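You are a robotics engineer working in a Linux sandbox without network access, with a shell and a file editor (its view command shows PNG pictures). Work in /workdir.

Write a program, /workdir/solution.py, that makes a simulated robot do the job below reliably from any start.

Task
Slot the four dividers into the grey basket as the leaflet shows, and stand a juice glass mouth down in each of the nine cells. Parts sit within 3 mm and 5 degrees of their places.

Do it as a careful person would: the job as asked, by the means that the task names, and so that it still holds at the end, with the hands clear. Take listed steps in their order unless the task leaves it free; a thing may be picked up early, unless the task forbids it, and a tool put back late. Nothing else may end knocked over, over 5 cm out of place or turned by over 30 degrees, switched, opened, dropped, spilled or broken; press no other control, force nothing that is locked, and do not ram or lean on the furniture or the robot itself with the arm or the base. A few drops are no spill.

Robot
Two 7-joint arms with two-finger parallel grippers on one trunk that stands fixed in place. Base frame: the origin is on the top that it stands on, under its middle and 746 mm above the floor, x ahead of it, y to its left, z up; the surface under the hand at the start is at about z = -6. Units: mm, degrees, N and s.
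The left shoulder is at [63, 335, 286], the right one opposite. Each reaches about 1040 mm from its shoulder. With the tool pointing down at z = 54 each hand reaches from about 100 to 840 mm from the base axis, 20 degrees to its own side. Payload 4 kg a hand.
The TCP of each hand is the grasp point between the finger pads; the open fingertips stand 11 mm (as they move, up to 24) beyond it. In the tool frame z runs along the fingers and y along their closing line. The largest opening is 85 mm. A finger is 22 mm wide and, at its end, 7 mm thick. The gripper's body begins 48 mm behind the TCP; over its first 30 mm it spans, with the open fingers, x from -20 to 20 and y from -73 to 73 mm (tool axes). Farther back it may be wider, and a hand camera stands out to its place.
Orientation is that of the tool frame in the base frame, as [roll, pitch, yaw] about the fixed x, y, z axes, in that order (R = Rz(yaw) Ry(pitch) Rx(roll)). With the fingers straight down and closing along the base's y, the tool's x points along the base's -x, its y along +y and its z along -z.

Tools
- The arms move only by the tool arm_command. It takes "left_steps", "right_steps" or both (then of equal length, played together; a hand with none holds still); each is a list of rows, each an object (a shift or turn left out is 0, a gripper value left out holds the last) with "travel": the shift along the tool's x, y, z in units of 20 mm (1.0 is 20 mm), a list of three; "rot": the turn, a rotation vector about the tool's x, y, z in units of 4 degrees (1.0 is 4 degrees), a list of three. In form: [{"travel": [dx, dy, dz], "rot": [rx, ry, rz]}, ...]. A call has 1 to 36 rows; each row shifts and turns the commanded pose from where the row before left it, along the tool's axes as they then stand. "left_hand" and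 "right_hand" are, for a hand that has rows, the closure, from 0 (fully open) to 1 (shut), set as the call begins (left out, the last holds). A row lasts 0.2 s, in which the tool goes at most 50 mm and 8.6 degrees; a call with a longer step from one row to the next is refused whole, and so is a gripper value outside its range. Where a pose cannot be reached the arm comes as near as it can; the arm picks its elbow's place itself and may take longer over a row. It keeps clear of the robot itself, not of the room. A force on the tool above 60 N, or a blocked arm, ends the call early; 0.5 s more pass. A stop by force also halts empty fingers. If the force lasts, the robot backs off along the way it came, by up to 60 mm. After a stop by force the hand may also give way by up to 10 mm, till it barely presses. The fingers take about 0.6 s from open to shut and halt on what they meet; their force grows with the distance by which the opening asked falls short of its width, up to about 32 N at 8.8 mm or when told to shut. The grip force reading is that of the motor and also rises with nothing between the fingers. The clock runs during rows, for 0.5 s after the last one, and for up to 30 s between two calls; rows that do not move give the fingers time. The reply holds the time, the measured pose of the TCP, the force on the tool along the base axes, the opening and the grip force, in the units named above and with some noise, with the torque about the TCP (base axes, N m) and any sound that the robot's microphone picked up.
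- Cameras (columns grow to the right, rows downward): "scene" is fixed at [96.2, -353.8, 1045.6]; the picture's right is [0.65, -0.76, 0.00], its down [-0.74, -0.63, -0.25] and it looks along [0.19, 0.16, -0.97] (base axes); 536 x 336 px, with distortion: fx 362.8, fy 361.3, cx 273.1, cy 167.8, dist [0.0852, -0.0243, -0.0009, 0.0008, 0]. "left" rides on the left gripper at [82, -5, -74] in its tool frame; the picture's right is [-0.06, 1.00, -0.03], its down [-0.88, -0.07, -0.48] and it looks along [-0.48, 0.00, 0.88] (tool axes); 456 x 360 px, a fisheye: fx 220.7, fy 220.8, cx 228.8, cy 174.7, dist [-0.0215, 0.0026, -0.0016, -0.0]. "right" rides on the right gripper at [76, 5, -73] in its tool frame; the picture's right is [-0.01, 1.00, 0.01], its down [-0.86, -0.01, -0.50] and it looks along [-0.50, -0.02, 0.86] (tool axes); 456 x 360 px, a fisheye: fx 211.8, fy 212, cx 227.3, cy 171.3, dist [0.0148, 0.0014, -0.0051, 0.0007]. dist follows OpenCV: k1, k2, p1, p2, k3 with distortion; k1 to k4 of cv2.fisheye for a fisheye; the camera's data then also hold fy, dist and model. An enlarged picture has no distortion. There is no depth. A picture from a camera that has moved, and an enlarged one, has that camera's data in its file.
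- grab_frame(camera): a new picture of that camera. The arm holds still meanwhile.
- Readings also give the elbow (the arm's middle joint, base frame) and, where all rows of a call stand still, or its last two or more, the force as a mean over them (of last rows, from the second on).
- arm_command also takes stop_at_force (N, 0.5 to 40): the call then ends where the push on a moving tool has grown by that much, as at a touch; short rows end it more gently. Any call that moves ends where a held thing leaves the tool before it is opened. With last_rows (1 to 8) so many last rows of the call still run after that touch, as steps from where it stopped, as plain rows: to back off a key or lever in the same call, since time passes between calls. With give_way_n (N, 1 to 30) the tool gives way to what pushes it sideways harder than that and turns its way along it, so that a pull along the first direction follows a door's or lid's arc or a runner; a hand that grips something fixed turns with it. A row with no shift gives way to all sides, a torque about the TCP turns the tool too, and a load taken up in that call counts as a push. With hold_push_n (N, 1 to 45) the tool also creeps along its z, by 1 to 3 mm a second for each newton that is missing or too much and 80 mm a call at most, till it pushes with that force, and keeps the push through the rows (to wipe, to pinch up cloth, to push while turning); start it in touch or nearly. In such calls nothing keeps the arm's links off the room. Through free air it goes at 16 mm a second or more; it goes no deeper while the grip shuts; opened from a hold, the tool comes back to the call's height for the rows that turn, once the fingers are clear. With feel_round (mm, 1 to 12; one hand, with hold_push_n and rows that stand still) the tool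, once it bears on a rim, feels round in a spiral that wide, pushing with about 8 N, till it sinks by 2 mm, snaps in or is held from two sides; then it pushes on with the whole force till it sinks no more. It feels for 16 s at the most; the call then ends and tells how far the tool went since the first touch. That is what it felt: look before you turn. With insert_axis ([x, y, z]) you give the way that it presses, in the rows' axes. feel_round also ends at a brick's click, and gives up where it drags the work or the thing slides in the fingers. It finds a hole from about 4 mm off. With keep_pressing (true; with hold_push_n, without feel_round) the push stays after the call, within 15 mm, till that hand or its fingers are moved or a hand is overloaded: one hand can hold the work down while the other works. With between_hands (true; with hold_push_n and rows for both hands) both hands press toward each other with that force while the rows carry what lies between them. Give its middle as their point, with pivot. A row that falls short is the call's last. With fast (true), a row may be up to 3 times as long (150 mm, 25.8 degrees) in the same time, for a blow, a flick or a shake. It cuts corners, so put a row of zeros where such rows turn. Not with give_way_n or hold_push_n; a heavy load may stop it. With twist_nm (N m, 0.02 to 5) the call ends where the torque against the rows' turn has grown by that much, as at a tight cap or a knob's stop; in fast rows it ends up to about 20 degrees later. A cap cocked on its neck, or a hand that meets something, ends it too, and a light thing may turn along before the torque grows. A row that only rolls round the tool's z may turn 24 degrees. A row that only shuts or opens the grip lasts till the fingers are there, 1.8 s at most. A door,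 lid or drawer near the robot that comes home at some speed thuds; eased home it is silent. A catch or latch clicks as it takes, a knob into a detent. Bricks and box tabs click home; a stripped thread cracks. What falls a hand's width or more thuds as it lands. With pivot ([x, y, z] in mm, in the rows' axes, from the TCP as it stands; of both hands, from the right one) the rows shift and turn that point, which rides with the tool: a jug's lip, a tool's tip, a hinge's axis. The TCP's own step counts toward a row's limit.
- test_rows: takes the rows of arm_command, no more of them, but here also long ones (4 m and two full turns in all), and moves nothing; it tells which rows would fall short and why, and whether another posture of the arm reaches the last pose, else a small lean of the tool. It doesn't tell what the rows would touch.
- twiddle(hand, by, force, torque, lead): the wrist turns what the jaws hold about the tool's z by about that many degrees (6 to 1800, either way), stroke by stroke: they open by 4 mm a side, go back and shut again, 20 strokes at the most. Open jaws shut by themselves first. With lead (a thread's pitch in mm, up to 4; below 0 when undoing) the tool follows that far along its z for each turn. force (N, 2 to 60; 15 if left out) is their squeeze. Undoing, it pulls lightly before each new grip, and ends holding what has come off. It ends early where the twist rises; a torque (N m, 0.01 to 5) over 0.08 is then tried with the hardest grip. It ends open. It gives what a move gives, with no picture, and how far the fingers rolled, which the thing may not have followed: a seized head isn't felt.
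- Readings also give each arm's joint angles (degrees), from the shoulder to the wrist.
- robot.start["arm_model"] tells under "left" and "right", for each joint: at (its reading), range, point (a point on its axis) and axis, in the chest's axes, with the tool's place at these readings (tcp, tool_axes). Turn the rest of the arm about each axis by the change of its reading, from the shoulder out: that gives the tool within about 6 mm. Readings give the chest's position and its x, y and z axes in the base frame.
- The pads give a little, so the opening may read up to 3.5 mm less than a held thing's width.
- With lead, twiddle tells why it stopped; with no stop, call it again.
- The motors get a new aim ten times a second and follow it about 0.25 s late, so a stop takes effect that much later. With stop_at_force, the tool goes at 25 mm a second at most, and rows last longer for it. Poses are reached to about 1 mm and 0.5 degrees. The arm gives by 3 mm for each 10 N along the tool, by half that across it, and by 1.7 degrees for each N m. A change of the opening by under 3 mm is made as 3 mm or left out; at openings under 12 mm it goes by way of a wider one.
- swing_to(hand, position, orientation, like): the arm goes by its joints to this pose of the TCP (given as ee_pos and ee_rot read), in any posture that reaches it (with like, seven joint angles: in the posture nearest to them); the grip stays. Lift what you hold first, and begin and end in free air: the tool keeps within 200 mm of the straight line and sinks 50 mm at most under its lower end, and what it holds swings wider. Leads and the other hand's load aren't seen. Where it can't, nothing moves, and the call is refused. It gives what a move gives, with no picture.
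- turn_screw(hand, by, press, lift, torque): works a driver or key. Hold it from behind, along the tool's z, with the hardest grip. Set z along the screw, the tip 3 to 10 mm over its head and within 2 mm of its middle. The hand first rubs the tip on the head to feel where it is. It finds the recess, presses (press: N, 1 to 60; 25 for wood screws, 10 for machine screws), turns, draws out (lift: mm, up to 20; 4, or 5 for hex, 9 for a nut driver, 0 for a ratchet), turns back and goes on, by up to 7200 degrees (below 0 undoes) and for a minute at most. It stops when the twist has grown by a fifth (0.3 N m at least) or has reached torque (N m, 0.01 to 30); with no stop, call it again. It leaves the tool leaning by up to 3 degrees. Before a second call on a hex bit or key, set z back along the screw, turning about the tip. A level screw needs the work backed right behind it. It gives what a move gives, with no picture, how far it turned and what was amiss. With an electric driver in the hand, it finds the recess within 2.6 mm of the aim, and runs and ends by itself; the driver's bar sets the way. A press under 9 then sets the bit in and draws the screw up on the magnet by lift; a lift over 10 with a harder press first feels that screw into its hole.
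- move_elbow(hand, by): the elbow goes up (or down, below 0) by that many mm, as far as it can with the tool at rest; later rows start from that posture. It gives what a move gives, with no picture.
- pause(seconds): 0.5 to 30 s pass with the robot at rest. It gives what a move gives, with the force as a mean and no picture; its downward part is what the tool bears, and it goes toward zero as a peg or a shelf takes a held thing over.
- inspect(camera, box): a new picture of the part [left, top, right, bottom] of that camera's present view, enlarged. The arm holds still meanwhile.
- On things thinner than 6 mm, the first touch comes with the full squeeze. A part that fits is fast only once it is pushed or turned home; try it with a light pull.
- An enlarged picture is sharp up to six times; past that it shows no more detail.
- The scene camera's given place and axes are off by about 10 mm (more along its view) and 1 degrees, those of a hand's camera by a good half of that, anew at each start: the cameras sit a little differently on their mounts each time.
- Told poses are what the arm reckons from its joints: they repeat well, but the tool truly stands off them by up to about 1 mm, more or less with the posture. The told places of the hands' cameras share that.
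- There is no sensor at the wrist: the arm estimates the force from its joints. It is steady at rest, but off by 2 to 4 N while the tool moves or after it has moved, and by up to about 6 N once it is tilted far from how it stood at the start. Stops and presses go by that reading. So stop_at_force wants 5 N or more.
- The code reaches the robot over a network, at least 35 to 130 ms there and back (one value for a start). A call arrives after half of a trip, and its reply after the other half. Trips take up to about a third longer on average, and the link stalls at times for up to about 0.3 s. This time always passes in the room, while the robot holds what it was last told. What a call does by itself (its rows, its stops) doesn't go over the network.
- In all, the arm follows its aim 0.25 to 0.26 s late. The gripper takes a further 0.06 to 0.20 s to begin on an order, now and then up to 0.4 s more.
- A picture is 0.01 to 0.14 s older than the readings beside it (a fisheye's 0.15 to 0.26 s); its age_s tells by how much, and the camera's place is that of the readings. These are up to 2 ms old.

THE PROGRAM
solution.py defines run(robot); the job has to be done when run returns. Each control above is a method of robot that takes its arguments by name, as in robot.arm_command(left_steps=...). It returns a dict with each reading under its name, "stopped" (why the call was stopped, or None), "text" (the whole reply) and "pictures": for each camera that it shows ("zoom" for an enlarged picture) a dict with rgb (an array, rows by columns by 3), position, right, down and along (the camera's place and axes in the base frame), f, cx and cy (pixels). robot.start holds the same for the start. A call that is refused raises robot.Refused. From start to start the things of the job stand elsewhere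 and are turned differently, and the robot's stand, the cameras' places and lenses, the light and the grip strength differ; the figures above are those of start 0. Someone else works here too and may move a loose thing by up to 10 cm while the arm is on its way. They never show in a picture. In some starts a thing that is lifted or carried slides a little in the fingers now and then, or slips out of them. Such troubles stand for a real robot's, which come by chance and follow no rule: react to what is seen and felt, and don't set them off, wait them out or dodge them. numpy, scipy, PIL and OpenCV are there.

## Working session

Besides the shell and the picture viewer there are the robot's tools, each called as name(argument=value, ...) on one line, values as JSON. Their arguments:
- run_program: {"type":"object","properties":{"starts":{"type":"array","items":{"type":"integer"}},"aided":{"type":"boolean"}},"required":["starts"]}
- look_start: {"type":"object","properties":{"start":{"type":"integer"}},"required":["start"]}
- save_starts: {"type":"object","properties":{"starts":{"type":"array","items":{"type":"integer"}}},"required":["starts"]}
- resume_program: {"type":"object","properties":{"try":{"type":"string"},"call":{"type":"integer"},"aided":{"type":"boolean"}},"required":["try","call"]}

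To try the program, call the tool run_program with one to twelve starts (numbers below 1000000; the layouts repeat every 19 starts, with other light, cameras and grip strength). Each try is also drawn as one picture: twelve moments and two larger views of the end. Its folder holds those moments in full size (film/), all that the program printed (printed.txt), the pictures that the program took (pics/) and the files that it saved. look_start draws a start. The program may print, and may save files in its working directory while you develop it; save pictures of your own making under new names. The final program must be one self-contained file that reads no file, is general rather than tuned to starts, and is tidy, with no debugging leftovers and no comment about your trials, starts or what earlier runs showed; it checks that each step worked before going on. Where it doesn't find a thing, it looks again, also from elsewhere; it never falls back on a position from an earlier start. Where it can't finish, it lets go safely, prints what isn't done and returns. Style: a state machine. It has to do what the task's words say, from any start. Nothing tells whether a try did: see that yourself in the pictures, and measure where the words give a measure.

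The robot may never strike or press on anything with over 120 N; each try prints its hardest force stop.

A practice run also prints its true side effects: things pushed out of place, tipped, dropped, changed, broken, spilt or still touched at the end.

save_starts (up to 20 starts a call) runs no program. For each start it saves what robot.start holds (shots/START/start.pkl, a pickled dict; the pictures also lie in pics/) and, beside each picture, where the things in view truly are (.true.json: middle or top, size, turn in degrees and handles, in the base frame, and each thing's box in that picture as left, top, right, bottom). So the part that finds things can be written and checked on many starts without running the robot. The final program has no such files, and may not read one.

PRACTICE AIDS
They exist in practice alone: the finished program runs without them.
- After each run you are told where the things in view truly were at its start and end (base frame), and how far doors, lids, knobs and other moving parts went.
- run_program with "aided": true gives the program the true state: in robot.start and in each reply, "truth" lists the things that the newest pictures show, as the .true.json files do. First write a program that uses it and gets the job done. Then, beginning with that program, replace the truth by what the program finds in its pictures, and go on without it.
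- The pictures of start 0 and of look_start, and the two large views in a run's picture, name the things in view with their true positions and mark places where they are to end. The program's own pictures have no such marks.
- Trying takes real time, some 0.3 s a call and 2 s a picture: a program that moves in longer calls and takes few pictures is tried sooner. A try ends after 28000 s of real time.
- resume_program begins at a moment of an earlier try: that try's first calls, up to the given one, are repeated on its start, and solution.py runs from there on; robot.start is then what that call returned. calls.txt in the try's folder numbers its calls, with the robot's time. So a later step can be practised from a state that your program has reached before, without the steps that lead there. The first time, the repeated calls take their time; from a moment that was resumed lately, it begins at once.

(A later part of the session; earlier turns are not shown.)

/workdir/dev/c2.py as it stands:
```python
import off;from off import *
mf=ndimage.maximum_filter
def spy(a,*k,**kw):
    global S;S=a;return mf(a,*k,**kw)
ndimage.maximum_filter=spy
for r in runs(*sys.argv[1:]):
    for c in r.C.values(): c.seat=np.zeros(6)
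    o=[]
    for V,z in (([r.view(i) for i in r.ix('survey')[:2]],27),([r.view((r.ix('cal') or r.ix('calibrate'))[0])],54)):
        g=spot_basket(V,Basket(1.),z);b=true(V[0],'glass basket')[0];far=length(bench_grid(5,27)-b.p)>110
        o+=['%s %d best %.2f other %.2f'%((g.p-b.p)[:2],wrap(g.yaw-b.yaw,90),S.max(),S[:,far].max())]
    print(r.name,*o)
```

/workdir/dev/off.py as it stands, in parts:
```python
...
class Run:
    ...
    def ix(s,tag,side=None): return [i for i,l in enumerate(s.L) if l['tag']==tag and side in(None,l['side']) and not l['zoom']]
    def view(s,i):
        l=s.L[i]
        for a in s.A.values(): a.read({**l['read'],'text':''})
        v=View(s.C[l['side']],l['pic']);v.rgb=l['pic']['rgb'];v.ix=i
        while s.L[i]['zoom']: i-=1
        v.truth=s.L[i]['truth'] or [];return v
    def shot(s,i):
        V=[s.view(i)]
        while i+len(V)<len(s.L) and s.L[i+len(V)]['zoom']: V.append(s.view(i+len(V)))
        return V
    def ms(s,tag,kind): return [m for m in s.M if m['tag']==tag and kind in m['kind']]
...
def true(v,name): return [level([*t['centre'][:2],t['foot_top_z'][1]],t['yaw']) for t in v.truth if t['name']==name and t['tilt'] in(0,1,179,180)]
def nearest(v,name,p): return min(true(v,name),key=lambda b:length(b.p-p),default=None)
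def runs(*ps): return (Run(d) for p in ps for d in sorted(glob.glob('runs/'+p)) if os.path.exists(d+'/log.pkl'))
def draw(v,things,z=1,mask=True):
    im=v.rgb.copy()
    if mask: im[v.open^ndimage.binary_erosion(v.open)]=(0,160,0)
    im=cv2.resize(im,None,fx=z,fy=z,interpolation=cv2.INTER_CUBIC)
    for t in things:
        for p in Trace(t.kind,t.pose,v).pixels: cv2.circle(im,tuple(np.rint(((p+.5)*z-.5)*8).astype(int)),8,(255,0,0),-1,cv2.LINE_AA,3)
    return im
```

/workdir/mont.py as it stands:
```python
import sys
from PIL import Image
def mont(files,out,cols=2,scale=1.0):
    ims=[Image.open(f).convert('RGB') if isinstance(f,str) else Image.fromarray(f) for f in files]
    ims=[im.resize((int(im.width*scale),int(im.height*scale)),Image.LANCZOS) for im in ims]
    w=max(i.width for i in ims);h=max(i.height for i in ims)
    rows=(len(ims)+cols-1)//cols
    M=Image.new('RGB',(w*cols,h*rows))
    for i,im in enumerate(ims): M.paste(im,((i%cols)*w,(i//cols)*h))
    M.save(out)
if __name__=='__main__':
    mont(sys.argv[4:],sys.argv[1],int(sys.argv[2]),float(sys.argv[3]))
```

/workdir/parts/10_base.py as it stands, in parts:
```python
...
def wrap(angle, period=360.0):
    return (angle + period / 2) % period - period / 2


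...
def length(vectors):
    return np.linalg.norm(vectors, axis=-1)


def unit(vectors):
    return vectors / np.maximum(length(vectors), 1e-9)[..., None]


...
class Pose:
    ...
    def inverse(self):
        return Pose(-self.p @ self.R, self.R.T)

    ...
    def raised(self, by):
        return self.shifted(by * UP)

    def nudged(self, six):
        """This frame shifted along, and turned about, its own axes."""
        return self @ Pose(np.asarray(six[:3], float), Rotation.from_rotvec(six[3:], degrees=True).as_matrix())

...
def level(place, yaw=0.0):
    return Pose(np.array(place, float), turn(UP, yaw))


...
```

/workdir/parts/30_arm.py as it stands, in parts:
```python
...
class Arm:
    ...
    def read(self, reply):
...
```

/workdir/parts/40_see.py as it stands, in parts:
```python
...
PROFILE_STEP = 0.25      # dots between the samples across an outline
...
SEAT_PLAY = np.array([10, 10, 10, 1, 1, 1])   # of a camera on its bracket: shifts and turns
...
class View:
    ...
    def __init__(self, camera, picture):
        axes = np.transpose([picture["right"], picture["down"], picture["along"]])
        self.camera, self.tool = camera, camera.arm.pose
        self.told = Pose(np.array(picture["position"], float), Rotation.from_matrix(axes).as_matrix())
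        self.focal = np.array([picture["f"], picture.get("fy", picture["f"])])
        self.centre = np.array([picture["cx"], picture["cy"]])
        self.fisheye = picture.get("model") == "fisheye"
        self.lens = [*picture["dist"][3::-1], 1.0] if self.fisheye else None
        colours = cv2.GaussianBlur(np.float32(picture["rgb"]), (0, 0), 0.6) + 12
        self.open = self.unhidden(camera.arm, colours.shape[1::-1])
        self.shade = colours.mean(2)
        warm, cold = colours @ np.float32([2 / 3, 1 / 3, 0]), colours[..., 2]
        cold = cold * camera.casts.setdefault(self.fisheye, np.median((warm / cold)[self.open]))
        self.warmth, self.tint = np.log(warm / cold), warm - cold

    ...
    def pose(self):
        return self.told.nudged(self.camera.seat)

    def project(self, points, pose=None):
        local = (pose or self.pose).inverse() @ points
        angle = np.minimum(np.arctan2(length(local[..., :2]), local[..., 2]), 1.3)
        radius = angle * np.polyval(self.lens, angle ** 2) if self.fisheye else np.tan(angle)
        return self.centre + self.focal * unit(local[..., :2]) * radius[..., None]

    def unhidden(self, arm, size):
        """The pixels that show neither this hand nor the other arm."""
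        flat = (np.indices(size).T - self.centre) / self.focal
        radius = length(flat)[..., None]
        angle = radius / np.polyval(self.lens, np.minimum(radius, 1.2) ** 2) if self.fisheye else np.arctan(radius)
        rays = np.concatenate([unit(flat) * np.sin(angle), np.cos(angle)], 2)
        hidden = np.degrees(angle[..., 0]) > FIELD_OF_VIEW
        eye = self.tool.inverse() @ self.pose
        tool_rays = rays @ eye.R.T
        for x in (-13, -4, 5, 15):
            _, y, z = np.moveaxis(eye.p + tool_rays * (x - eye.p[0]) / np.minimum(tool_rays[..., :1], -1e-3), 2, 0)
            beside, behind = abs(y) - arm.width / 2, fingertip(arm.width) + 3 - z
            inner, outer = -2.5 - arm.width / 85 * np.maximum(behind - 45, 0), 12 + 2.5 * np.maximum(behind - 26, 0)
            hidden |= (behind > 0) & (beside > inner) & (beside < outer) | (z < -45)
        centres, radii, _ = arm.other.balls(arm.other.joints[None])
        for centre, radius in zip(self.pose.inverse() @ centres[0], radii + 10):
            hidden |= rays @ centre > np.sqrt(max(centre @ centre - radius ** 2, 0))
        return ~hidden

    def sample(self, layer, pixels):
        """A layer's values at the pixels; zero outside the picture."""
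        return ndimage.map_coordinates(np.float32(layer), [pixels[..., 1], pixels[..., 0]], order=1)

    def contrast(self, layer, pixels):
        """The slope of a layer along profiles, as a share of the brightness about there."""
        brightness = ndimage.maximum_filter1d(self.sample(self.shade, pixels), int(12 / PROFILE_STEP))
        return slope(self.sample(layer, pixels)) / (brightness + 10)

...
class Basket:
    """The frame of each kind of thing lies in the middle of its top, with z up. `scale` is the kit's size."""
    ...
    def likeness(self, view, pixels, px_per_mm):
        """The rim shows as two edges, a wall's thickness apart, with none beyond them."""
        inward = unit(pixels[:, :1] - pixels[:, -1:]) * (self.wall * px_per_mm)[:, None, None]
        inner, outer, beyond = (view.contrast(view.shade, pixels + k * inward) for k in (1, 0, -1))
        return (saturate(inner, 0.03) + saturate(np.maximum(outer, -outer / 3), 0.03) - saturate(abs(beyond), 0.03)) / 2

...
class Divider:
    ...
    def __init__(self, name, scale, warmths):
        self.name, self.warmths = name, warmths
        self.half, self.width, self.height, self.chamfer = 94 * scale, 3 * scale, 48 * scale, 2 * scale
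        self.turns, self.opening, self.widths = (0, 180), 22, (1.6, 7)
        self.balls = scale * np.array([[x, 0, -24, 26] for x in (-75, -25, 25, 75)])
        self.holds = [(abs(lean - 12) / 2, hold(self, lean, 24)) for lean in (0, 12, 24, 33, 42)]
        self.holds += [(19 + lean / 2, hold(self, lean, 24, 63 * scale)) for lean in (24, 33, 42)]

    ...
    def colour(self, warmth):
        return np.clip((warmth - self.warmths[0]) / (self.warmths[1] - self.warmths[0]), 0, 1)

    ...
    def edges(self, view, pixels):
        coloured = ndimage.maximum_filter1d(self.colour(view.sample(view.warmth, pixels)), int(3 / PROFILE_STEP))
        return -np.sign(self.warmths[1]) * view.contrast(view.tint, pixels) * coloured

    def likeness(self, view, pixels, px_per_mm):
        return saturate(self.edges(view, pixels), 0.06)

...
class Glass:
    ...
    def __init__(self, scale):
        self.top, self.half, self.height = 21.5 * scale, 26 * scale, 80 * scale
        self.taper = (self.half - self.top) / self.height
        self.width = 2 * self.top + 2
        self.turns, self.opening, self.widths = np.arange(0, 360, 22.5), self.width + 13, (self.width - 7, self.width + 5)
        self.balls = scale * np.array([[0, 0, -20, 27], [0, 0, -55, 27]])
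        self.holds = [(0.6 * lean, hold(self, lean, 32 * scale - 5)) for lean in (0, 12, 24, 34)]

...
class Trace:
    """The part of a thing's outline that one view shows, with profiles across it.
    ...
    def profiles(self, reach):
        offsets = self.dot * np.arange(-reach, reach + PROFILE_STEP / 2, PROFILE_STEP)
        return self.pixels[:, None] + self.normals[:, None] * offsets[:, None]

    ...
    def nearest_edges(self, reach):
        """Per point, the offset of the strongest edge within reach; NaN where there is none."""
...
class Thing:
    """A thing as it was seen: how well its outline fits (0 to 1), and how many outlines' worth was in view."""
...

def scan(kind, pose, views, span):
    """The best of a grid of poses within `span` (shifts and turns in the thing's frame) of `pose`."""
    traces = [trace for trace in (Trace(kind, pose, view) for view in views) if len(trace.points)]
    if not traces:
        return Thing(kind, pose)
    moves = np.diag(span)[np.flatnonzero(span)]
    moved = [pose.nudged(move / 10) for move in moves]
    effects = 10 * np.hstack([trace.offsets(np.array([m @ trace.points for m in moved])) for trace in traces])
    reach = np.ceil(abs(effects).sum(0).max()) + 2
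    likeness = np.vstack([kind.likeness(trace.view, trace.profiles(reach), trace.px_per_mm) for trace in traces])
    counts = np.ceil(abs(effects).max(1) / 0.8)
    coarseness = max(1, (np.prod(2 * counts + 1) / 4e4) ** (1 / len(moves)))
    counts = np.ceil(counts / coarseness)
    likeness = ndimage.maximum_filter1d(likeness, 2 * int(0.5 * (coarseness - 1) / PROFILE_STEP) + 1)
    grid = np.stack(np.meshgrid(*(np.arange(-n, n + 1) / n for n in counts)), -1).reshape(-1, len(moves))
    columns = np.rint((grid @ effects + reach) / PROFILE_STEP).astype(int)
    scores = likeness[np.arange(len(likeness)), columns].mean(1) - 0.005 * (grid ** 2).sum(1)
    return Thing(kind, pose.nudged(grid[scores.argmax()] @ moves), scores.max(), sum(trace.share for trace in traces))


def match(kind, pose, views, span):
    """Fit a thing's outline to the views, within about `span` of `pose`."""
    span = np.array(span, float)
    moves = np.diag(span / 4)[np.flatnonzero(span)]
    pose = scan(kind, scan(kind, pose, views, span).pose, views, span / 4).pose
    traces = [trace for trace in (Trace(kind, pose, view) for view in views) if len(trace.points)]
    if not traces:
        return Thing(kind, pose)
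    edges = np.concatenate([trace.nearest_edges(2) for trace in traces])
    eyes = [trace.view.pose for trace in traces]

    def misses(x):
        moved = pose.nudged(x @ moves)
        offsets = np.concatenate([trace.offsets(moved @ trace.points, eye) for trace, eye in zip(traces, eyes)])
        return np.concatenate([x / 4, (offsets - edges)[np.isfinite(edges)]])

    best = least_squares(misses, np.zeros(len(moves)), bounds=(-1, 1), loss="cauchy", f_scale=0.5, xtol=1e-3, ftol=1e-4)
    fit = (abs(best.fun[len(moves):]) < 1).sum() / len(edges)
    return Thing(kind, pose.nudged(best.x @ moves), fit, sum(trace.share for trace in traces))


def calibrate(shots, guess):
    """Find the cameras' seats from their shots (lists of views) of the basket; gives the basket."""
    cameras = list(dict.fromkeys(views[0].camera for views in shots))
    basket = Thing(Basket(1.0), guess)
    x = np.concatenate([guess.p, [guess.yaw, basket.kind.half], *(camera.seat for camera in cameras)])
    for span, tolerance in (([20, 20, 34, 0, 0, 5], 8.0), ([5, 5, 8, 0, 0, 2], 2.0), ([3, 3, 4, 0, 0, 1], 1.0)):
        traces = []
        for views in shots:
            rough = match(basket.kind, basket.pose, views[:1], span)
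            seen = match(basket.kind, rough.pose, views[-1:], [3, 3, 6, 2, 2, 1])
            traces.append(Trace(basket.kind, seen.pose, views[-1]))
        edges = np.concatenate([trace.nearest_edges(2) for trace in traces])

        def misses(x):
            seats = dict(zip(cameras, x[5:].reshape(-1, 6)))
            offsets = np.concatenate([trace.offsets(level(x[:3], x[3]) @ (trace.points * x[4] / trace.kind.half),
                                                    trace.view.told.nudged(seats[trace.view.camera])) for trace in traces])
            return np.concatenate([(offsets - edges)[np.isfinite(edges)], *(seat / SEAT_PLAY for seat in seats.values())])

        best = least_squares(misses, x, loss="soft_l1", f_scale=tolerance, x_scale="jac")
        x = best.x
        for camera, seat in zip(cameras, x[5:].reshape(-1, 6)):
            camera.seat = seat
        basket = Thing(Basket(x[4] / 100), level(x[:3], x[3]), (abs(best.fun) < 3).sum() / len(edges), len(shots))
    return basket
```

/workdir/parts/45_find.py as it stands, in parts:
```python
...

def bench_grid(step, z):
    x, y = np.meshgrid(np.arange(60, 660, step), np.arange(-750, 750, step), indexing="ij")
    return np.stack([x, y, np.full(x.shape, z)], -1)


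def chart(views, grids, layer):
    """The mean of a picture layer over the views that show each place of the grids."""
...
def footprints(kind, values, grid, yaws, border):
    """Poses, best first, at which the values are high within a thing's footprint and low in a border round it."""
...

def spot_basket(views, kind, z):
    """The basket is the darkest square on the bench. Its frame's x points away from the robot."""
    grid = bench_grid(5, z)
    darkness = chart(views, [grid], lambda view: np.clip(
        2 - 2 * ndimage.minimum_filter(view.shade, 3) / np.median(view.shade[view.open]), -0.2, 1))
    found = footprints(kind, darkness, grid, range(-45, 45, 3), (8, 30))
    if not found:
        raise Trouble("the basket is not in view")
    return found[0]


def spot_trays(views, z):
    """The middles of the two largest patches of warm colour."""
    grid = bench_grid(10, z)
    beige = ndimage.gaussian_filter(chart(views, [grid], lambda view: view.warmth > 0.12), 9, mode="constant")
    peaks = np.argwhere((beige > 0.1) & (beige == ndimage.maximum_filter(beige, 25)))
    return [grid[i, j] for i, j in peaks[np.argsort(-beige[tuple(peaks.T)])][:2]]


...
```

```bash
cd /workdir && python3 - <<'E'
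s=open('parts/45_find.py').read()
a=s.index("def spot_basket");b=s.index("    if not found:")
s=s[:a]+'''def latticework(view):
    """How much each pixel looks like a part of something grey and dark that is full of small holes."""
    darkest, lightest = ndimage.minimum_filter(view.shade, 7), ndimage.maximum_filter(view.shade, 7)
    dark, busy = 1 - darkest / np.percentile(view.shade[view.open], 60), 0.92 - darkest / lightest
    return np.clip(5 * dark, 0, 1) * np.clip(8 * busy, 0, 1) * (abs(ndimage.uniform_filter(view.warmth, 7)) < 0.3)


def spot_basket(views, kind, z):
    """The basket is the one large square of latticework. Its frame's x points away from the robot."""
    grid = bench_grid(5, z)
    found = footprints(kind, chart(views, [grid], latticework), grid, range(-45, 45, 3), (5, 25))
'''+s[b:]
open('parts/45_find.py','w').write(s)
E
python3 dev/c2.py '010*' '00[89]*'
```

```text
010_20 [-19.   1.] 0 best 0.60 other 0.52 [-14.  -9.] -12 best 0.60 other 0.33
010_22 [-9. -5.] 4 best 0.70 other 0.39 [-4. 10.] 4 best 0.68 other 0.47
008_0 [ 278. -157.] 9 best 0.58 other 0.58 [ 3. -2.] 6 best 0.78 other 0.44
008_17 [ 251. -135.] -29 best 0.48 other 0.48 [-4. -5.] 1 best 0.83 other 0.46
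009_20 [-19.   1.] 0 best 0.60 other 0.52 [-4.  6.] 0 best 0.83 other 0.42
009_21 [ 273. -135.] 11 best 0.50 other 0.50 [-17. -10.] -1 best 0.82 other 0.39
009_22 [-9. -5.] 4 best 0.69 other 0.41 [ 6. 10.] 4 best 0.68 other 0.46
009_23 [-15.   7.] 3 best 0.53 other 0.45 [ 0. -8.] 0 best 0.79 other 0.46
009_24 [ 301. -156.] 7 best 0.54 other 0.54 [ 1. -1.] -2 best 0.87 other 0.41
009_27 [ 262. -103.] -26 best 0.52 other 0.52 [7. 2.] 1 best 0.83 other 0.42
009_28 [ 241. -153.] 0 best 0.56 other 0.56 [ 6. -8.] 6 best 0.79 other 0.38
009_36 [ 251. -120.] -23 best 0.45 other 0.45 [1. 0.] 1 best 0.82 other 0.41
```

```bash
cd /workdir && python3 - <<'E'
s=open('parts/45_find.py').read()
s=s.replace("found = footprints(kind, chart(views, [grid], latticework), grid,","lattice = chart(views, [grid], latticework) * (grid[..., 0] < WORK_DEPTH)\n    found = footprints(kind, lattice, grid,")
s=s.replace("def bench_grid","WORK_DEPTH = 540         # the basket stands wholly before this x, where the hands work under the shelves\n\n\ndef bench_grid")
s=s.replace("np.clip(5 * dark, 0, 1)","np.clip(3 * dark, 0, 1)").replace("view.shade, 7)","view.shade, 5)")
open('parts/45_find.py','w').write(s)
E
sed -i 's/>110/>150/' dev/c2.py; python3 dev/c2.py '010*' '00[89]*'
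```

```text
010_20 [-14.   1.] 0 best 0.64 other 0.33 [-9. -9.] -12 best 0.65 other 0.18
010_22 [-4. -5.] 4 best 0.71 other 0.26 [-9. 10.] 4 best 0.56 other 0.36
008_0 [ 3. -2.] 0 best 0.61 other 0.24 [ 8. -2.] 3 best 0.67 other 0.19
008_17 [-24.   5.] 1 best 0.45 other 0.23 [ 1. -5.] -2 best 0.75 other 0.21
009_20 [-14.   1.] 0 best 0.65 other 0.34 [-4.  6.] 0 best 0.75 other 0.20
009_21 [-17.  25.] -1 best 0.39 other 0.27 [-17. -10.] -1 best 0.77 other 0.20
009_22 [-4. -5.] 4 best 0.68 other 0.26 [ 6. 10.] 4 best 0.58 other 0.26
009_23 [0. 7.] 3 best 0.56 other 0.24 [ 0. -8.] 3 best 0.69 other 0.20
009_24 [11.  4.] -2 best 0.46 other 0.27 [ 1. -1.] -2 best 0.78 other 0.22
009_27 [-18.  12.] 1 best 0.49 other 0.31 [7. 2.] 1 best 0.73 other 0.20
009_28 [-9.  2.] 0 best 0.50 other 0.28 [ 1. -8.] 6 best 0.69 other 0.20
009_36 [-24.   5.] -2 best 0.45 other 0.27 [1. 0.] 1 best 0.82 other 0.23
```

```bash
cd /workdir && python3 - <<'E'
s=open('parts/40_see.py').read()
a=s.index("def calibrate(shots");open('parts/40_see.py','w').write(s[:a].rstrip()+'\n')
s=open('parts/45_find.py').read()
s=s.replace("def spot_trays",'''def calibrate(shots, guess):
    """Find the cameras' seats from their shots of the basket, each a whole and an enlarged view; gives the basket."""
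    cameras = list(dict.fromkeys(views[0].camera for views in shots))
    kind = Basket(1.0)
    x = np.concatenate([guess.p, [guess.yaw, kind.half], *(camera.seat for camera in cameras)])
    starts = [spot_basket(views[:1], kind, guess.p[2]) for views in shots]
    starts = [match(kind, level(start.p, guess.yaw + wrap(start.yaw - guess.yaw, 90)), views[:1], [16, 16, 36, 0, 0, 7]).pose
              for start, views in zip(starts, shots)]
    for tolerance in (4.0, 1.5, 1.0):
        traces = [Trace(kind, match(kind, match(kind, start, views[-1:], [6, 6, 10, 0, 0, 2]).pose, views[-1:],
                                    [1, 1, 2, 1.5, 1.5, 0.5]).pose, views[-1]) for start, views in zip(starts, shots)]
        edges = np.concatenate([trace.nearest_edges(2) for trace in traces])

        def misses(x):
            seats = dict(zip(cameras, x[5:].reshape(-1, 6)))
            offsets = [trace.offsets(level(x[:3], x[3]) @ (trace.points * x[4] / trace.kind.half),
                                     trace.view.told.nudged(seats[trace.view.camera])) for trace in traces]
            return np.concatenate([(np.concatenate(offsets) - edges)[np.isfinite(edges)],
                                   *(seat / SEAT_PLAY for seat in seats.values())])

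        best = least_squares(misses, x, loss="cauchy", f_scale=tolerance, x_scale="jac")
        x = best.x
        for camera, seat in zip(cameras, x[5:].reshape(-1, 6)):
            camera.seat = seat
        kind, starts = Basket(x[4] / 100), [level(x[:3], x[3])] * len(shots)
    return Thing(kind, starts[0], (abs(best.fun[:5 - len(x)]) < 2).sum() / len(edges), len(shots))


def spot_trays''')
open('parts/45_find.py','w').write(s)
E
cat > dev/c3.py <<'E'
from off import *
for r in runs(*sys.argv[1:]):
    for c in r.C.values(): c.seat=np.zeros(6)
    last=r.ix('survey')[-1];S=[r.shot(i) for i in r.ix('calibrate') if i>last];b=true(S[0][0],'glass basket')[0];t=time.time()
    B=calibrate(S,spot_basket(S[0][:1],Basket(1.),50))
    print(r.name,len(S),'err',B.pose.p-b.p,'%.1f'%wrap(B.pose.yaw-b.yaw,90),'size %.1f'%(200*B.kind.scale-[t['size'][0] for t in S[0][0].truth if t['name']=='glass basket'][0]),'fit %.2f'%B.fit,*[c.seat for c in r.C.values()],'%.0fs'%(time.time()-t))
    print('    ',*[B.pose.inverse()@match(B.kind,B.pose,V[-1:],[3,3,4,0,0,1]).pose.p for V in S]) if len(sys.argv)==2 else 0
E
python3 dev/c3.py '010*'
cat > dev/rp.py <<'E'
# rp.py tag kind verbose runs...
from off import *
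tag,kind,verb=sys.argv[1:4];A=[]
for r in runs(*sys.argv[4:]):
    E=[]
    for m in r.ms(tag,kind):
        V=r.views(m);th=match(r.K[m['kind']],m['pose'],V,m['span']);b=nearest(V[0],'glass basket' if kind=='basket' else m['kind'],th.pose.p)
        if b is None: continue
        e=[*((th.pose.p-b.p)@th.pose.R),0 if 'juice' in kind else wrap(th.pose.yaw-b.yaw,90),100*th.fit];E.append(e)
        if verb=='1': print('  ',m['views'][0],np.array(e),'d',m['pose'].inverse()@th.pose.p)
    if E: print(r.name,len(E),'mean',np.mean(E,0),'std',np.std(E,0),'minfit %d'%np.min(E,0)[4])
E
python3 dev/rp.py confirm divider 1 '010*'
```

```text
010_20 10 err [ 0.5 -0.2 -2.1] 0.1 size 1.2 fit 0.92 [-4.3  1.2  9.4  0.5  0.  -0.3] [  1.1   3.  -11.4   0.   -0.6  -0.9] 13s
     [ 0.2 -0.9  0.2] [-0.1  0.  -0.3] [-0.2  0.  -0.1] [0.3 0.  0.2] [-0.  -0.1  0.5] [0.3 0.3 0.6] [0.1 0.2 0.5] [-0.6 -0.2 -0.4] [-0.3 -0.  -0.3] [1.  0.1 0. ]
010_22 10 err [ 0.2  1.  -1.6] -0.3 size 0.1 fit 0.99 [ 3.7 -0.1 -7.6 -0.2  0.5  1. ] [ 2.8  5.5 -6.9 -0.3 -0.5 -0.5] 11s
     [-0.  -0.7  0. ] [-0.1 -0.1 -0.3] [-0.3  0.  -0.1] [-0.1  0.  -0. ] [0.  0.1 0.1] [ 0.3 -0.   0.3] [-0.1  0.1 -0. ] [-0.3 -0.3 -0. ] [ 0.3  0.1 -0. ] [0.6 0.4 0.1]
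   52 [ 0.2 -0.7 -2.7 -0.1 66.9] d [ 1.4 -2.   2.1]
   62 [ 1.5 -0.5  0.5  0.6 85.4] d [ 2.  -2.1  5.2]
   72 [  2.2  -1.2  -2.1   0.7 100. ] d [2.6 1.2 2.5]
   82 [ 1.8 -0.5  0.8  0.6 89.4] d [ 2.  -0.5  5.3]
010_20 4 mean [ 1.4 -0.7 -0.9  0.5 85.4] std [ 0.8  0.3  1.5  0.3 11.9] minfit 66
   30 [ 0.8  1.5 -0.1 -0.5 59.3] d [-0.6  0.4  2.9]
   40 [ 1.6  1.5 -7.1 -0.1 86.7] d [-0.2 -1.4 -2.8]
   50 [-0.5  1.3 -7.6 -0.1 52.8] d [-1.5  3.7 -2.9]
   60 [-1.5  1.1  1.3 -0.2 45.2] d [ 0.5  3.4 -1.2]
010_22 4 mean [ 0.1  1.3 -3.4 -0.2 61. ] std [ 1.2  0.2  4.   0.2 15.7] minfit 45
```

```bash
cd /workdir && cat > dev/sm.py <<'E'
# sm.py run cols tag:kind:index ...  -> redoes and draws logged matches
from off import *
r=next(runs(sys.argv[1]));out=[]
for a in sys.argv[3:]:
    t,k,i=a.split(':');m=r.ms(t,k)[int(i)];V=r.views(m);th=match(r.K[m['kind']],m['pose'],V,m['span'])
    out+=[draw(v,[th]) for v in V];print(th.fit,m['pose'].inverse()@th.pose.p)
mont(out,'v.png',int(sys.argv[2]),1)
E
python3 dev/sm.py '010*22' 3 confirm:cross:0 confirm:cross:1
```

```text
0.5284552845528455 [-1.5  3.7 -2.9]
0.45161290322580644 [ 0.5  3.4 -1.2]
```

View /workdir/v.png

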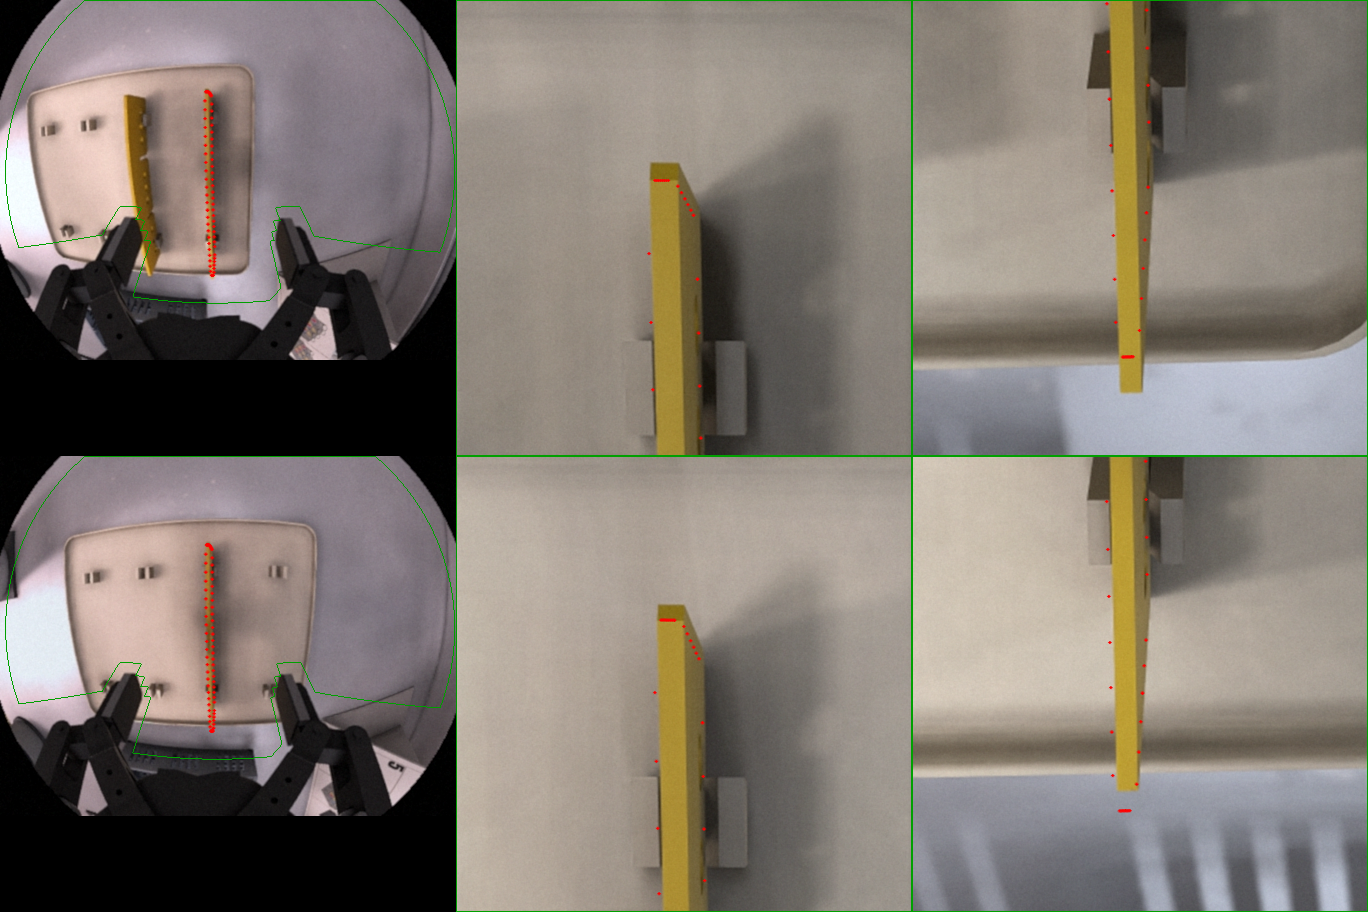

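```bash
cd /workdir && cat > dev/z1.py <<'E'
from off import *
for r in runs('010*'):
  for side in('left','right'):
    rows=[]
    for i,l in enumerate(r.L):
        if l['zoom'] or l['side']!=side: continue
        V=r.shot(i)
        for z in V[1:]:
            f=V[0];ratio=z.focal[0]/f.focal[0]
            px=np.indices((456,456)).T[30:-30:4,30:-30:4].reshape(-1,2).astype(float)
            P=z.pose@np.c_[(px-z.centre)/z.focal,np.ones(len(px))];q=f.project(P)
            a=z.sample(ndimage.gaussian_filter(z.shade,ratio*1.0),px);fs=ndimage.gaussian_filter(f.shade,.6)
            A=np.c_[a,a*a,np.ones(len(a)),a[:,None]*px/456]
            def res(d):
                b=f.sample(fs,q+d);return b-A@np.linalg.lstsq(A,b,rcond=None)[0]
            o=least_squares(res,[0.01,0.01],diff_step=None,loss='soft_l1',f_scale=3)
            if np.linalg.eigvalsh(o.jac.T@o.jac)[0]>3e4: rows.append([ratio,*q.mean(0)-f.centre,*o.x])
    R=np.array(rows);X=np.c_[np.ones(len(R)),1/R[:,0],R[:,1:3]/100]
    np.set_printoptions(precision=2)
    c=np.linalg.lstsq(X,R[:,3:],rcond=None)[0];print(r.name,side,len(R),'dx',c[:,0],'dy',c[:,1],'res',(R[:,3:]-X@c).std(0),'f',f.focal,f.centre)
E
python3 dev/z1.py
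```

```text
010_20 left 18 dx [-0.33  0.26  0.13 -0.02] dy [-0.31  0.26  0.13  0.02] res [0.11 0.15] f [188.9 189.1] [214.3 178.6]
010_20 right 84 dx [-0.31  0.24  0.    0.03] dy [-0.18  0.06 -0.03 -0.08] res [0.19 0.27] f [206.7 206.9] [227.6 180.2]
010_22 left 35 dx [-0.2   0.1   0.14  0.01] dy [ 0.05 -0.25  0.04 -0.13] res [0.37 0.55] f [213.5 213.7] [229.7 171.5]
010_22 right 77 dx [-0.35  0.17  0.09 -0.17] dy [-0.65  0.75 -0.15 -0.04] res [0.48 1.43] f [213.1 213.2] [226.5 174.4]
```

```bash
cd /workdir && python3 - <<'E'
s=open('parts/40_see.py').read()
s=s.replace('''        coloured = ndimage.maximum_filter1d(self.colour(view.sample(view.warmth, pixels)), int(3 / PROFILE_STEP))
        return -np.sign(self.warmths[1]) * view.contrast(view.tint, pixels) * coloured
''','''        ends = ndimage.morphological_gradient(self.colour(view.sample(view.warmth, pixels)), (1, int(4 / PROFILE_STEP) + 1))
        return -np.sign(self.warmths[1]) * view.contrast(view.tint, pixels) * ends
''').replace('self.centre = np.array([picture["cx"], picture["cy"]])','self.centre = np.array([picture["cx"], picture["cy"]]) - 0.25')
open('parts/40_see.py','w').write(s)
E
sed -i 's/V=r.views(m);th=match(r.K\[m\[.kind.\]\],m\[.pose.\],V,/V=r.views(m);th=match(r.K[m["kind"]],m["pose"],[v for v in V if not v.fisheye],/' dev/rp.py dev/sm.py;  python3 dev/rp.py confirm divider 1 '010*'; python3 dev/sm.py '010*22' 3 confirm:cross:1 verify:long:1
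```

```text
   52 [-0.5 -0.6 -0.9 -0.1 93.8] d [ 0.8 -1.9  3.9]
   62 [  4.2  -1.2 -10.9   0.7  60. ] d [ 4.6 -2.8 -6.2]
   72 [  2.5  -1.4  -2.7   0.7 100. ] d [2.9 1.  1.8]
   82 [ 1.8 -0.6  0.8  0.6 97.9] d [ 2.  -0.7  5.3]
010_20 4 mean [ 2.  -0.9 -3.4  0.5 87.9] std [ 1.7  0.3  4.5  0.3 16.3] minfit 60
   30 [ 0.8  1.  -0.1 -0.4 70.2] d [-0.7 -0.2  3. ]
   40 [ -5.5   0.9 -10.1  -0.1  44.1] d [-7.3 -1.9 -5.8]
   50 [  1.7   1.2 -10.5  -0.1  52.2] d [ 0.7  3.7 -5.8]
   60 [ 0.3  0.8 -0.4 -0.2 80.4] d [ 2.2  3.1 -3. ]
010_22 4 mean [-0.7  1.  -5.3 -0.2 61.7] std [ 2.8  0.2  5.1  0.2 14.3] minfit 44
0.8043478260869565 [ 2.2  3.1 -3. ]
0.900990099009901 [0.9 1.  0. ]
```

View /workdir/v.png

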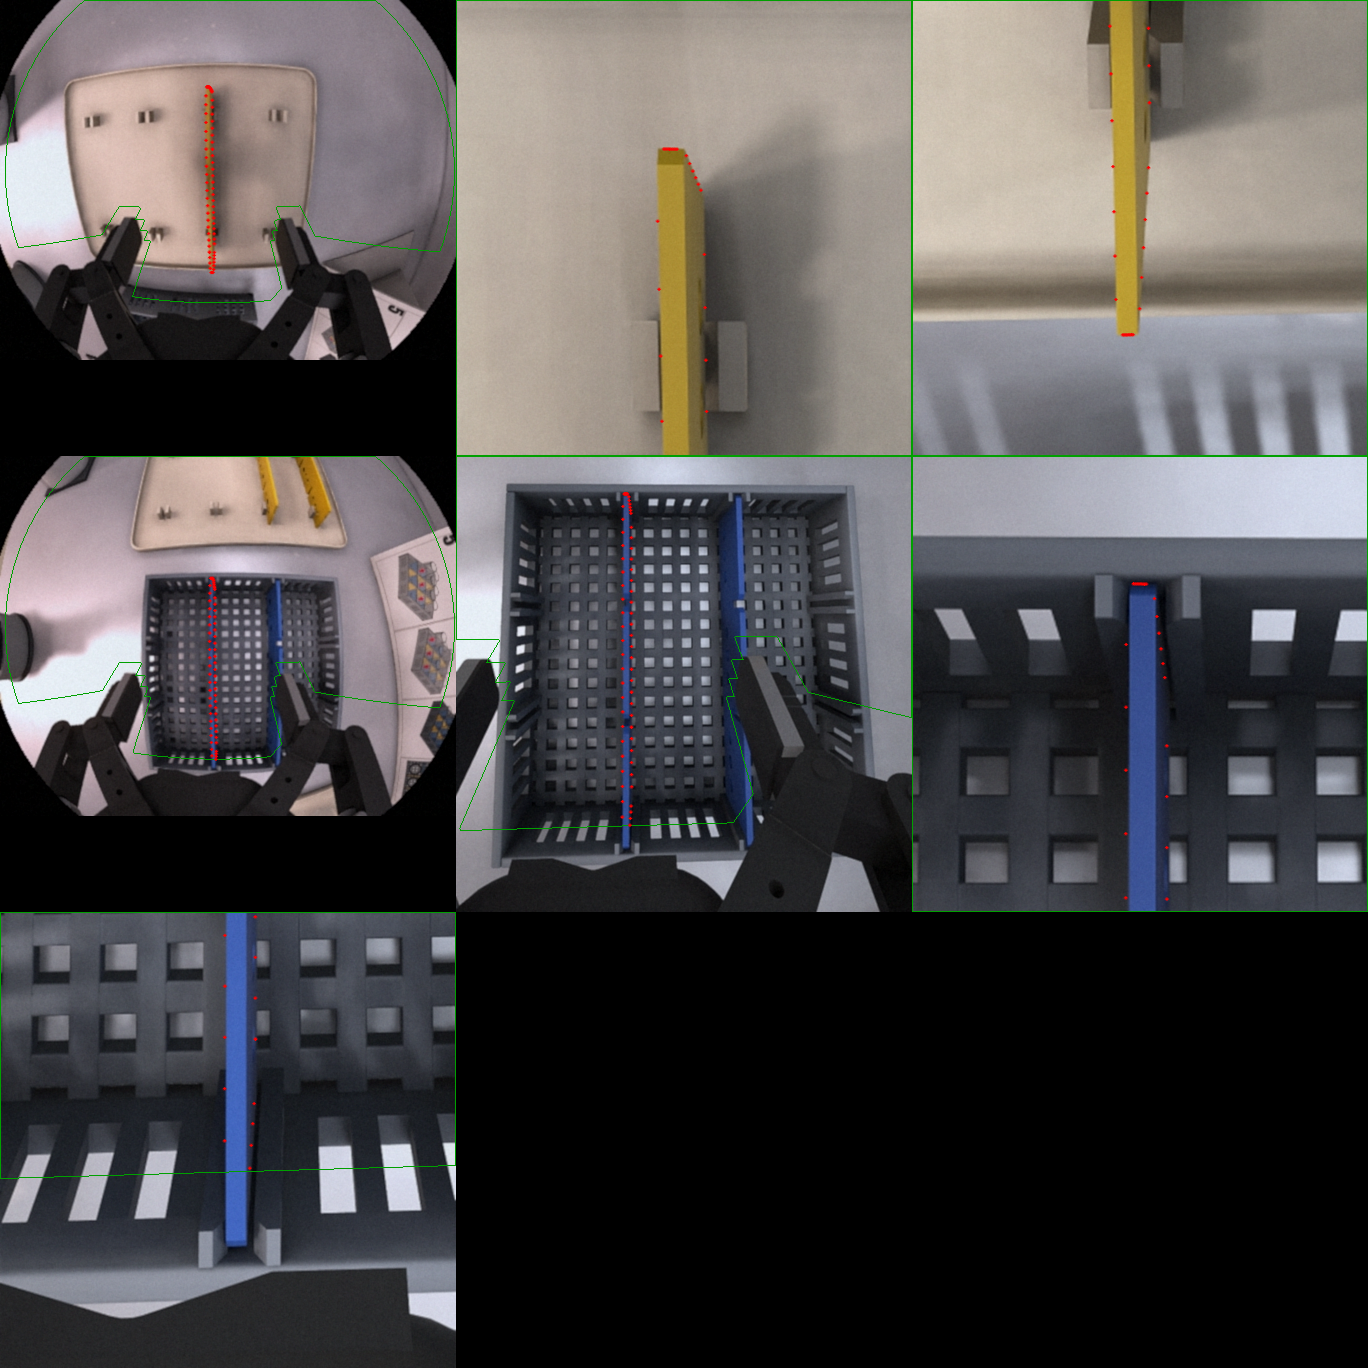

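```bash
cd /workdir && python3 - <<'E'
s=open('parts/40_see.py').read()
s=s.replace("/ 4e4) **","/ 1e5) **").replace("2 * int(0.5 * (coarseness - 1) / PROFILE_STEP) + 1","2 * int((0.8 * coarseness - 0.5) / PROFILE_STEP) + 1").replace("(z < -45)","(z < -49)")
open('parts/40_see.py','w').write(s)
E
python3 dev/rp.py confirm divider 1 '010*'
cat > dev/g1.py <<'E'
from off import *
np.set_printoptions(precision=2)
def fitshape(make,x0,pose,V,zfree):
    x=np.r_[0,0,0,0,x0]
    for it in range(4):
        k=make(x[4:]);P=pose.nudged([*x[:3],0,0,x[3]]);T=[t for t in (Trace(k,P,v) for v in V) if len(t.points)];E=np.concatenate([t.nearest_edges(2) for t in T])
        def res(y):
            k2=make(y[4:]);P=pose.nudged([*y[:3],0,0,y[3]]);o=[]
            for t in T:
                p=t.points
                if 'juice' in k.name:
                    f=-p[:,2:]/k.height;p=np.c_[unit(p[:,:2])*(k2.top+(k2.half-k2.top)*f),-f*k2.height]
                else: p=p*[k2.half/k.half,k2.width/k.width,k2.height/k.height]
                o.append(t.offsets(P@p))
            return np.r_[(np.concatenate(o)-E)[np.isfinite(E)],y[2]*(0.01 if zfree else 30),y[3]*.01,(y[4:]-x0)*.02]
        o=least_squares(res,x,loss='soft_l1',f_scale=.3);x=o.x
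    return x,(abs(o.fun)<.5).sum()/len(E)
for r in runs(*sys.argv[1:]):
    s=r.scale
    def mg(p):
        k=Glass(s);k.top,k.half,k.height=np.array(p)*s;k.taper=(k.half-k.top)/k.height;return k
    SV=[r.view(i+1) for i in r.ix('search')];A=[]
    for m in r.ms('confirm','juice'):
        if m['fit']<.5: continue
        V=[v for v in SV if length((v.pose.p-m['got'].p)[:2])<250][:2]+r.views(m)[1:]
        x,f=fitshape(mg,[21.5,26,80],m['got'],V,True);A.append([(m['got'].p[2]+x[2]-m['basket'].p[2])/s,*x[4:],f])
    print(r.name,'glass top-over-rim,top,half,height',np.median(A,0),np.std(A,0));A=[]
    for m in r.ms('confirm','divider'):
        def md(p):
            k=Divider('d',s,r.K[m['kind']].warmths);k.half,k.width,k.height=np.array(p)*s;return k
        V=[v for v in SV if length((v.pose.p-m['got'].p)[:2])<250][:2]+r.views(m)[1:]
        P=match(r.K[m['kind']],m['pose'].raised(m['basket'].p[2]-m['pose'].p[2]),V,[6,6,3,0,0,2]).pose
        x,f=fitshape(md,[94,3,48],P,V,True);A.append([(P.p[2]+x[2]-m['basket'].p[2])/s,*x[4:],f])
    print(r.name,'divider',np.median(A,0),np.std(A,0))
E
python3 dev/g1.py '010*'
```

```text
   52 [-0.5 -0.6 -0.9 -0.1 93.6] d [ 0.8 -1.9  3.9]
   62 [ 2.5 -0.9 -3.9  0.7 56.5] d [ 3.  -2.5  0.8]
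   72 [  2.3  -1.4  -2.3   0.7 100. ] d [2.7 1.  2.2]
   82 [ 1.8 -0.6  0.8  0.6 97.9] d [ 2.  -0.7  5.3]
010_20 4 mean [ 1.5 -0.9 -1.6  0.5 87. ] std [ 1.2  0.3  1.7  0.3 17.7] minfit 56
   30 [ 0.8  1.  -0.1 -0.4 70.2] d [-0.7 -0.2  3. ]
   40 [-5.   0.7 -5.6 -0.  44.7] d [-6.8 -2.1 -1.2]
   50 [ 1.4  1.1 -9.1 -0.1 66. ] d [ 0.4  3.5 -4.4]
   60 [ 0.3  0.8 -0.4 -0.2 78.3] d [ 2.2  3.1 -3. ]
010_22 4 mean [-0.6  0.9 -3.8 -0.2 64.8] std [ 2.5  0.2  3.8  0.2 12.4] minfit 44
010_20 glass top-over-rim,top,half,height [29.23 20.9  26.04 78.21  0.55] [2.37 0.45 0.55 2.33 0.11]
010_20 divider [-1.43 93.9   2.86 43.55  0.7 ] [2.78 1.83 0.2  2.87 0.1 ]
010_22 glass top-over-rim,top,half,height [29.55 21.02 26.09 79.18  0.62] [2.3  0.28 0.25 2.66 0.07]
010_22 divider [-0.46 93.45  1.94 46.14  0.67] [1.88 0.67 0.4  1.63 0.08]
```

```bash
cd /workdir && cat > dev/g2.py <<'E'
from off import *
np.set_printoptions(precision=2)
r=next(runs('010*22'))
for m in r.ms('confirm','divider')[1:3]:
    V=r.views(m)[1:];k=r.K[m['kind']]
    for v in V:
        t=Trace(k,m['pose'],v);e=abs(t.points[:,2]+k.chamfer)<.01
        L=k.likeness(v,t.profiles(30),t.px_per_mm)[e];print(len(t.points),e.sum(),'dot %.1f'%t.dot,L.max(1),L.argmax(1)*.25-30)
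E
python3 dev/g2.py
```

```text
23 8 dot 3.6 [0. 0. 0. 0. 0. 0. 0. 0.] [-30. -30. -30. -30. -30. -30. -30. -30.]
24 8 dot 2.6 [0.87 0.83 0.38 0.   0.   0.   0.   0.  ] [ 12.    12.    11.75 -30.   -30.   -30.   -30.   -30.  ]
22 8 dot 3.3 [0.   0.05 0.04 0.15 0.2  0.18 0.22 0.2 ] [-30.   -27.75 -15.5  -12.   -11.    -9.5   -8.5   -7.25]
26 8 dot 3.2 [0.   0.   0.   0.   0.   0.   0.03 0.04] [-30. -30. -30. -30. -30. -30. -28. -23.]
```

```bash
cd /workdir && python3 - <<'E'
s=open('parts/40_see.py').read()
a=s.index("def scan(");b=s.index("    likeness = np.vstack")
s=s[:a]+'''def scan(kind, pose, views, span, near=None):
    """The best of a grid of poses within `span` (shifts and turns in the thing's frame) of `pose`.

    The pictures are read along profiles through the outline at `near`, if that is given.
    """
    traces = [trace for trace in (Trace(kind, near or pose, view) for view in views) if len(trace.points)]
    if not traces:
        return Thing(kind, pose)
    moves = np.diag(span)[np.flatnonzero(span)]
    moved = [pose, *(pose.nudged(move / 10) for move in moves)]
    offsets = np.hstack([trace.offsets(np.array([m @ trace.points for m in moved])) for trace in traces])
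    effects = 10 * (offsets[1:] - offsets[0])
    reach = np.ceil((abs(offsets[0]) + abs(effects).sum(0)).max()) + 2
'''+s[b:]
s=s.replace("np.rint((grid @ effects + reach)","np.rint((offsets[0] + grid @ effects + reach)")
s=s.replace('''    pose = scan(kind, scan(kind, pose, views, span).pose, views, span / 4).pose
''','''    pose = scan(kind, pose, views, span, near=scan(kind, pose, views, span).pose).pose
    pose = scan(kind, pose, views, span / 4).pose
''')
s=s.replace("self.top, self.half, self.height = 21.5 * scale, 26 * scale, 80 * scale","self.top, self.half, self.height = 21 * scale, 26 * scale, 79 * scale").replace("self.width = 2 * self.top + 2","self.width = 45 * scale")
s=s.replace("94 * scale, 3 * scale, 48 * scale, 2 * scale","94 * scale, 2.8 * scale, 48 * scale, 2 * scale")
open('parts/40_see.py','w').write(s)
E
python3 dev/rp.py confirm divider 1 '010*'; python3 dev/rp.py confirm juice 0 '010*';python3 dev/rp.py align juice 0 '010*'; python3 dev/rp.py verify juice 0 '010*'; python3 dev/rp.py inspect juice 0 '010*20';  python3 dev/rp.py inspect divider 0 '010*20';python3 dev/rp.py align basket 0 '010*'; python3 dev/rp.py verify basket 0 '010*'
```

```text
   52 [-0.5 -0.6 -0.9 -0.1 91.5] d [ 0.8 -2.   3.9]
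   62 [ 1.5 -0.7  0.6  0.7 74.5] d [ 2.  -2.4  5.2]
   72 [  2.8  -1.3  -3.3   0.7 100. ] d [3.1 1.1 1.2]
   82 [  1.8  -0.6   0.8   0.6 100. ] d [ 2.  -0.7  5.3]
010_20 4 mean [ 1.4 -0.8 -0.7  0.5 91.5] std [ 1.2  0.3  1.6  0.3 10.4] minfit 74
   30 [ 0.8  1.1 -0.1 -0.5 70.2] d [-0.7 -0.1  3. ]
   40 [  4.    1.  -10.6  -0.   60.9] d [ 2.1 -1.8 -6.2]
   50 [ 0.3  0.5 -0.3 -0.1 85.4] d [-0.7  2.9  4.4]
   60 [ 0.3  0.8 -0.4 -0.2 87. ] d [ 2.2  3.2 -3. ]
010_22 4 mean [ 1.3  0.9 -2.8 -0.2 75.9] std [ 1.6  0.2  4.5  0.2 10.9] minfit 60
010_20 10 mean [ 5.1 17.6 -2.8  0.  87.4] std [15.  52.9  1.   0.  22.7] minfit 20
010_22 9 mean [-0.6 -0.3 -2.5  0.  91. ] std [0.3 0.5 0.3 0.  4.7] minfit 84
010_20 9 mean [-0.4 -0.4 -2.6  0.  75.3] std [ 0.6  0.4  0.7  0.  12.4] minfit 59
010_22 9 mean [-0.7 -0.3 -3.4  0.  71.6] std [ 0.2  0.9  1.6  0.  18.3] minfit 46
010_20 9 mean [ 0.8 -0.1 -1.   0.  84.8] std [ 0.6  0.4  0.6  0.  12.9] minfit 60
010_22 6 mean [-0.2  0.6 -1.2  0.  87.8] std [0.6 0.3 0.2 0.  4.7] minfit 81
010_20 15 mean [ 1.   0.7 -1.5  0.  72.8] std [0.3 0.6 0.  0.  6.3] minfit 59
010_20 8 mean [ 1.  -0.3 -0.9  0.3 56.9] std [ 0.8  0.8  0.   0.  17.4] minfit 35
010_20 13 mean [ 1.1  0.4 -0.6  0.3 85. ] std [ 0.4  0.6  0.7  0.1 13.6] minfit 60
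010_22 13 mean [-0.2  0.9 -1.1 -0.2 89.6] std [0.2 0.3 0.2 0.2 9.9] minfit 67
010_20 13 mean [ 1.   0.3 -0.5  0.3 90.9] std [0.5 0.6 0.6 0.1 8.2] minfit 75
010_22 10 mean [-0.2  0.9 -1.1 -0.2 93.3] std [0.3 0.3 0.2 0.2 6.1] minfit 82
```

```bash
cd /workdir && cat > dev/g2.py <<'E'
from off import *
np.set_printoptions(precision=2);out=[]
for p,j in (('010*22',1),('010*20',2)):
    r=next(runs(p));m=r.ms('confirm','divider')[j]
    V=r.views(m)[1:];k=r.K[m['kind']];th=match(k,m['pose'],V,m['span']);print(scan(k,m['pose'],V,m['span']).pose.p-m['pose'].p)
    for v in V:
        t=Trace(k,th.pose,v);e=abs(t.points[:,2]+k.chamfer)<.01;out.append(draw(v,[th]))
        L=k.likeness(v,t.profiles(30),t.px_per_mm)[e];print(len(t.points),e.sum(),'dot %.1f'%t.dot,L.max(1),L.argmax(1)*.25-30) if e.any() else 0
mont(out,'v.png',4,.8)
E
python3 dev/g2.py
```

```text
[ 1.66 -4.17  0.  ]
23 8 dot 3.5 [0.82 0.82 0.82 0.82 0.82 0.82 0.83 0.83] [0. 0. 0. 0. 0. 0. 0. 0.]
23 8 dot 2.5 [0.85 0.86 0.86 0.86 0.86 0.86 0.86 0.86] [29.25 29.25 29.25 29.25 29.25 29.25 29.25 29.25]
[-1.5   2.92  1.25]
23 8 dot 3.5 [0.85 0.85 0.85 0.85 0.85 0.85 0.85 0.85] [0. 0. 0. 0. 0. 0. 0. 0.]
```

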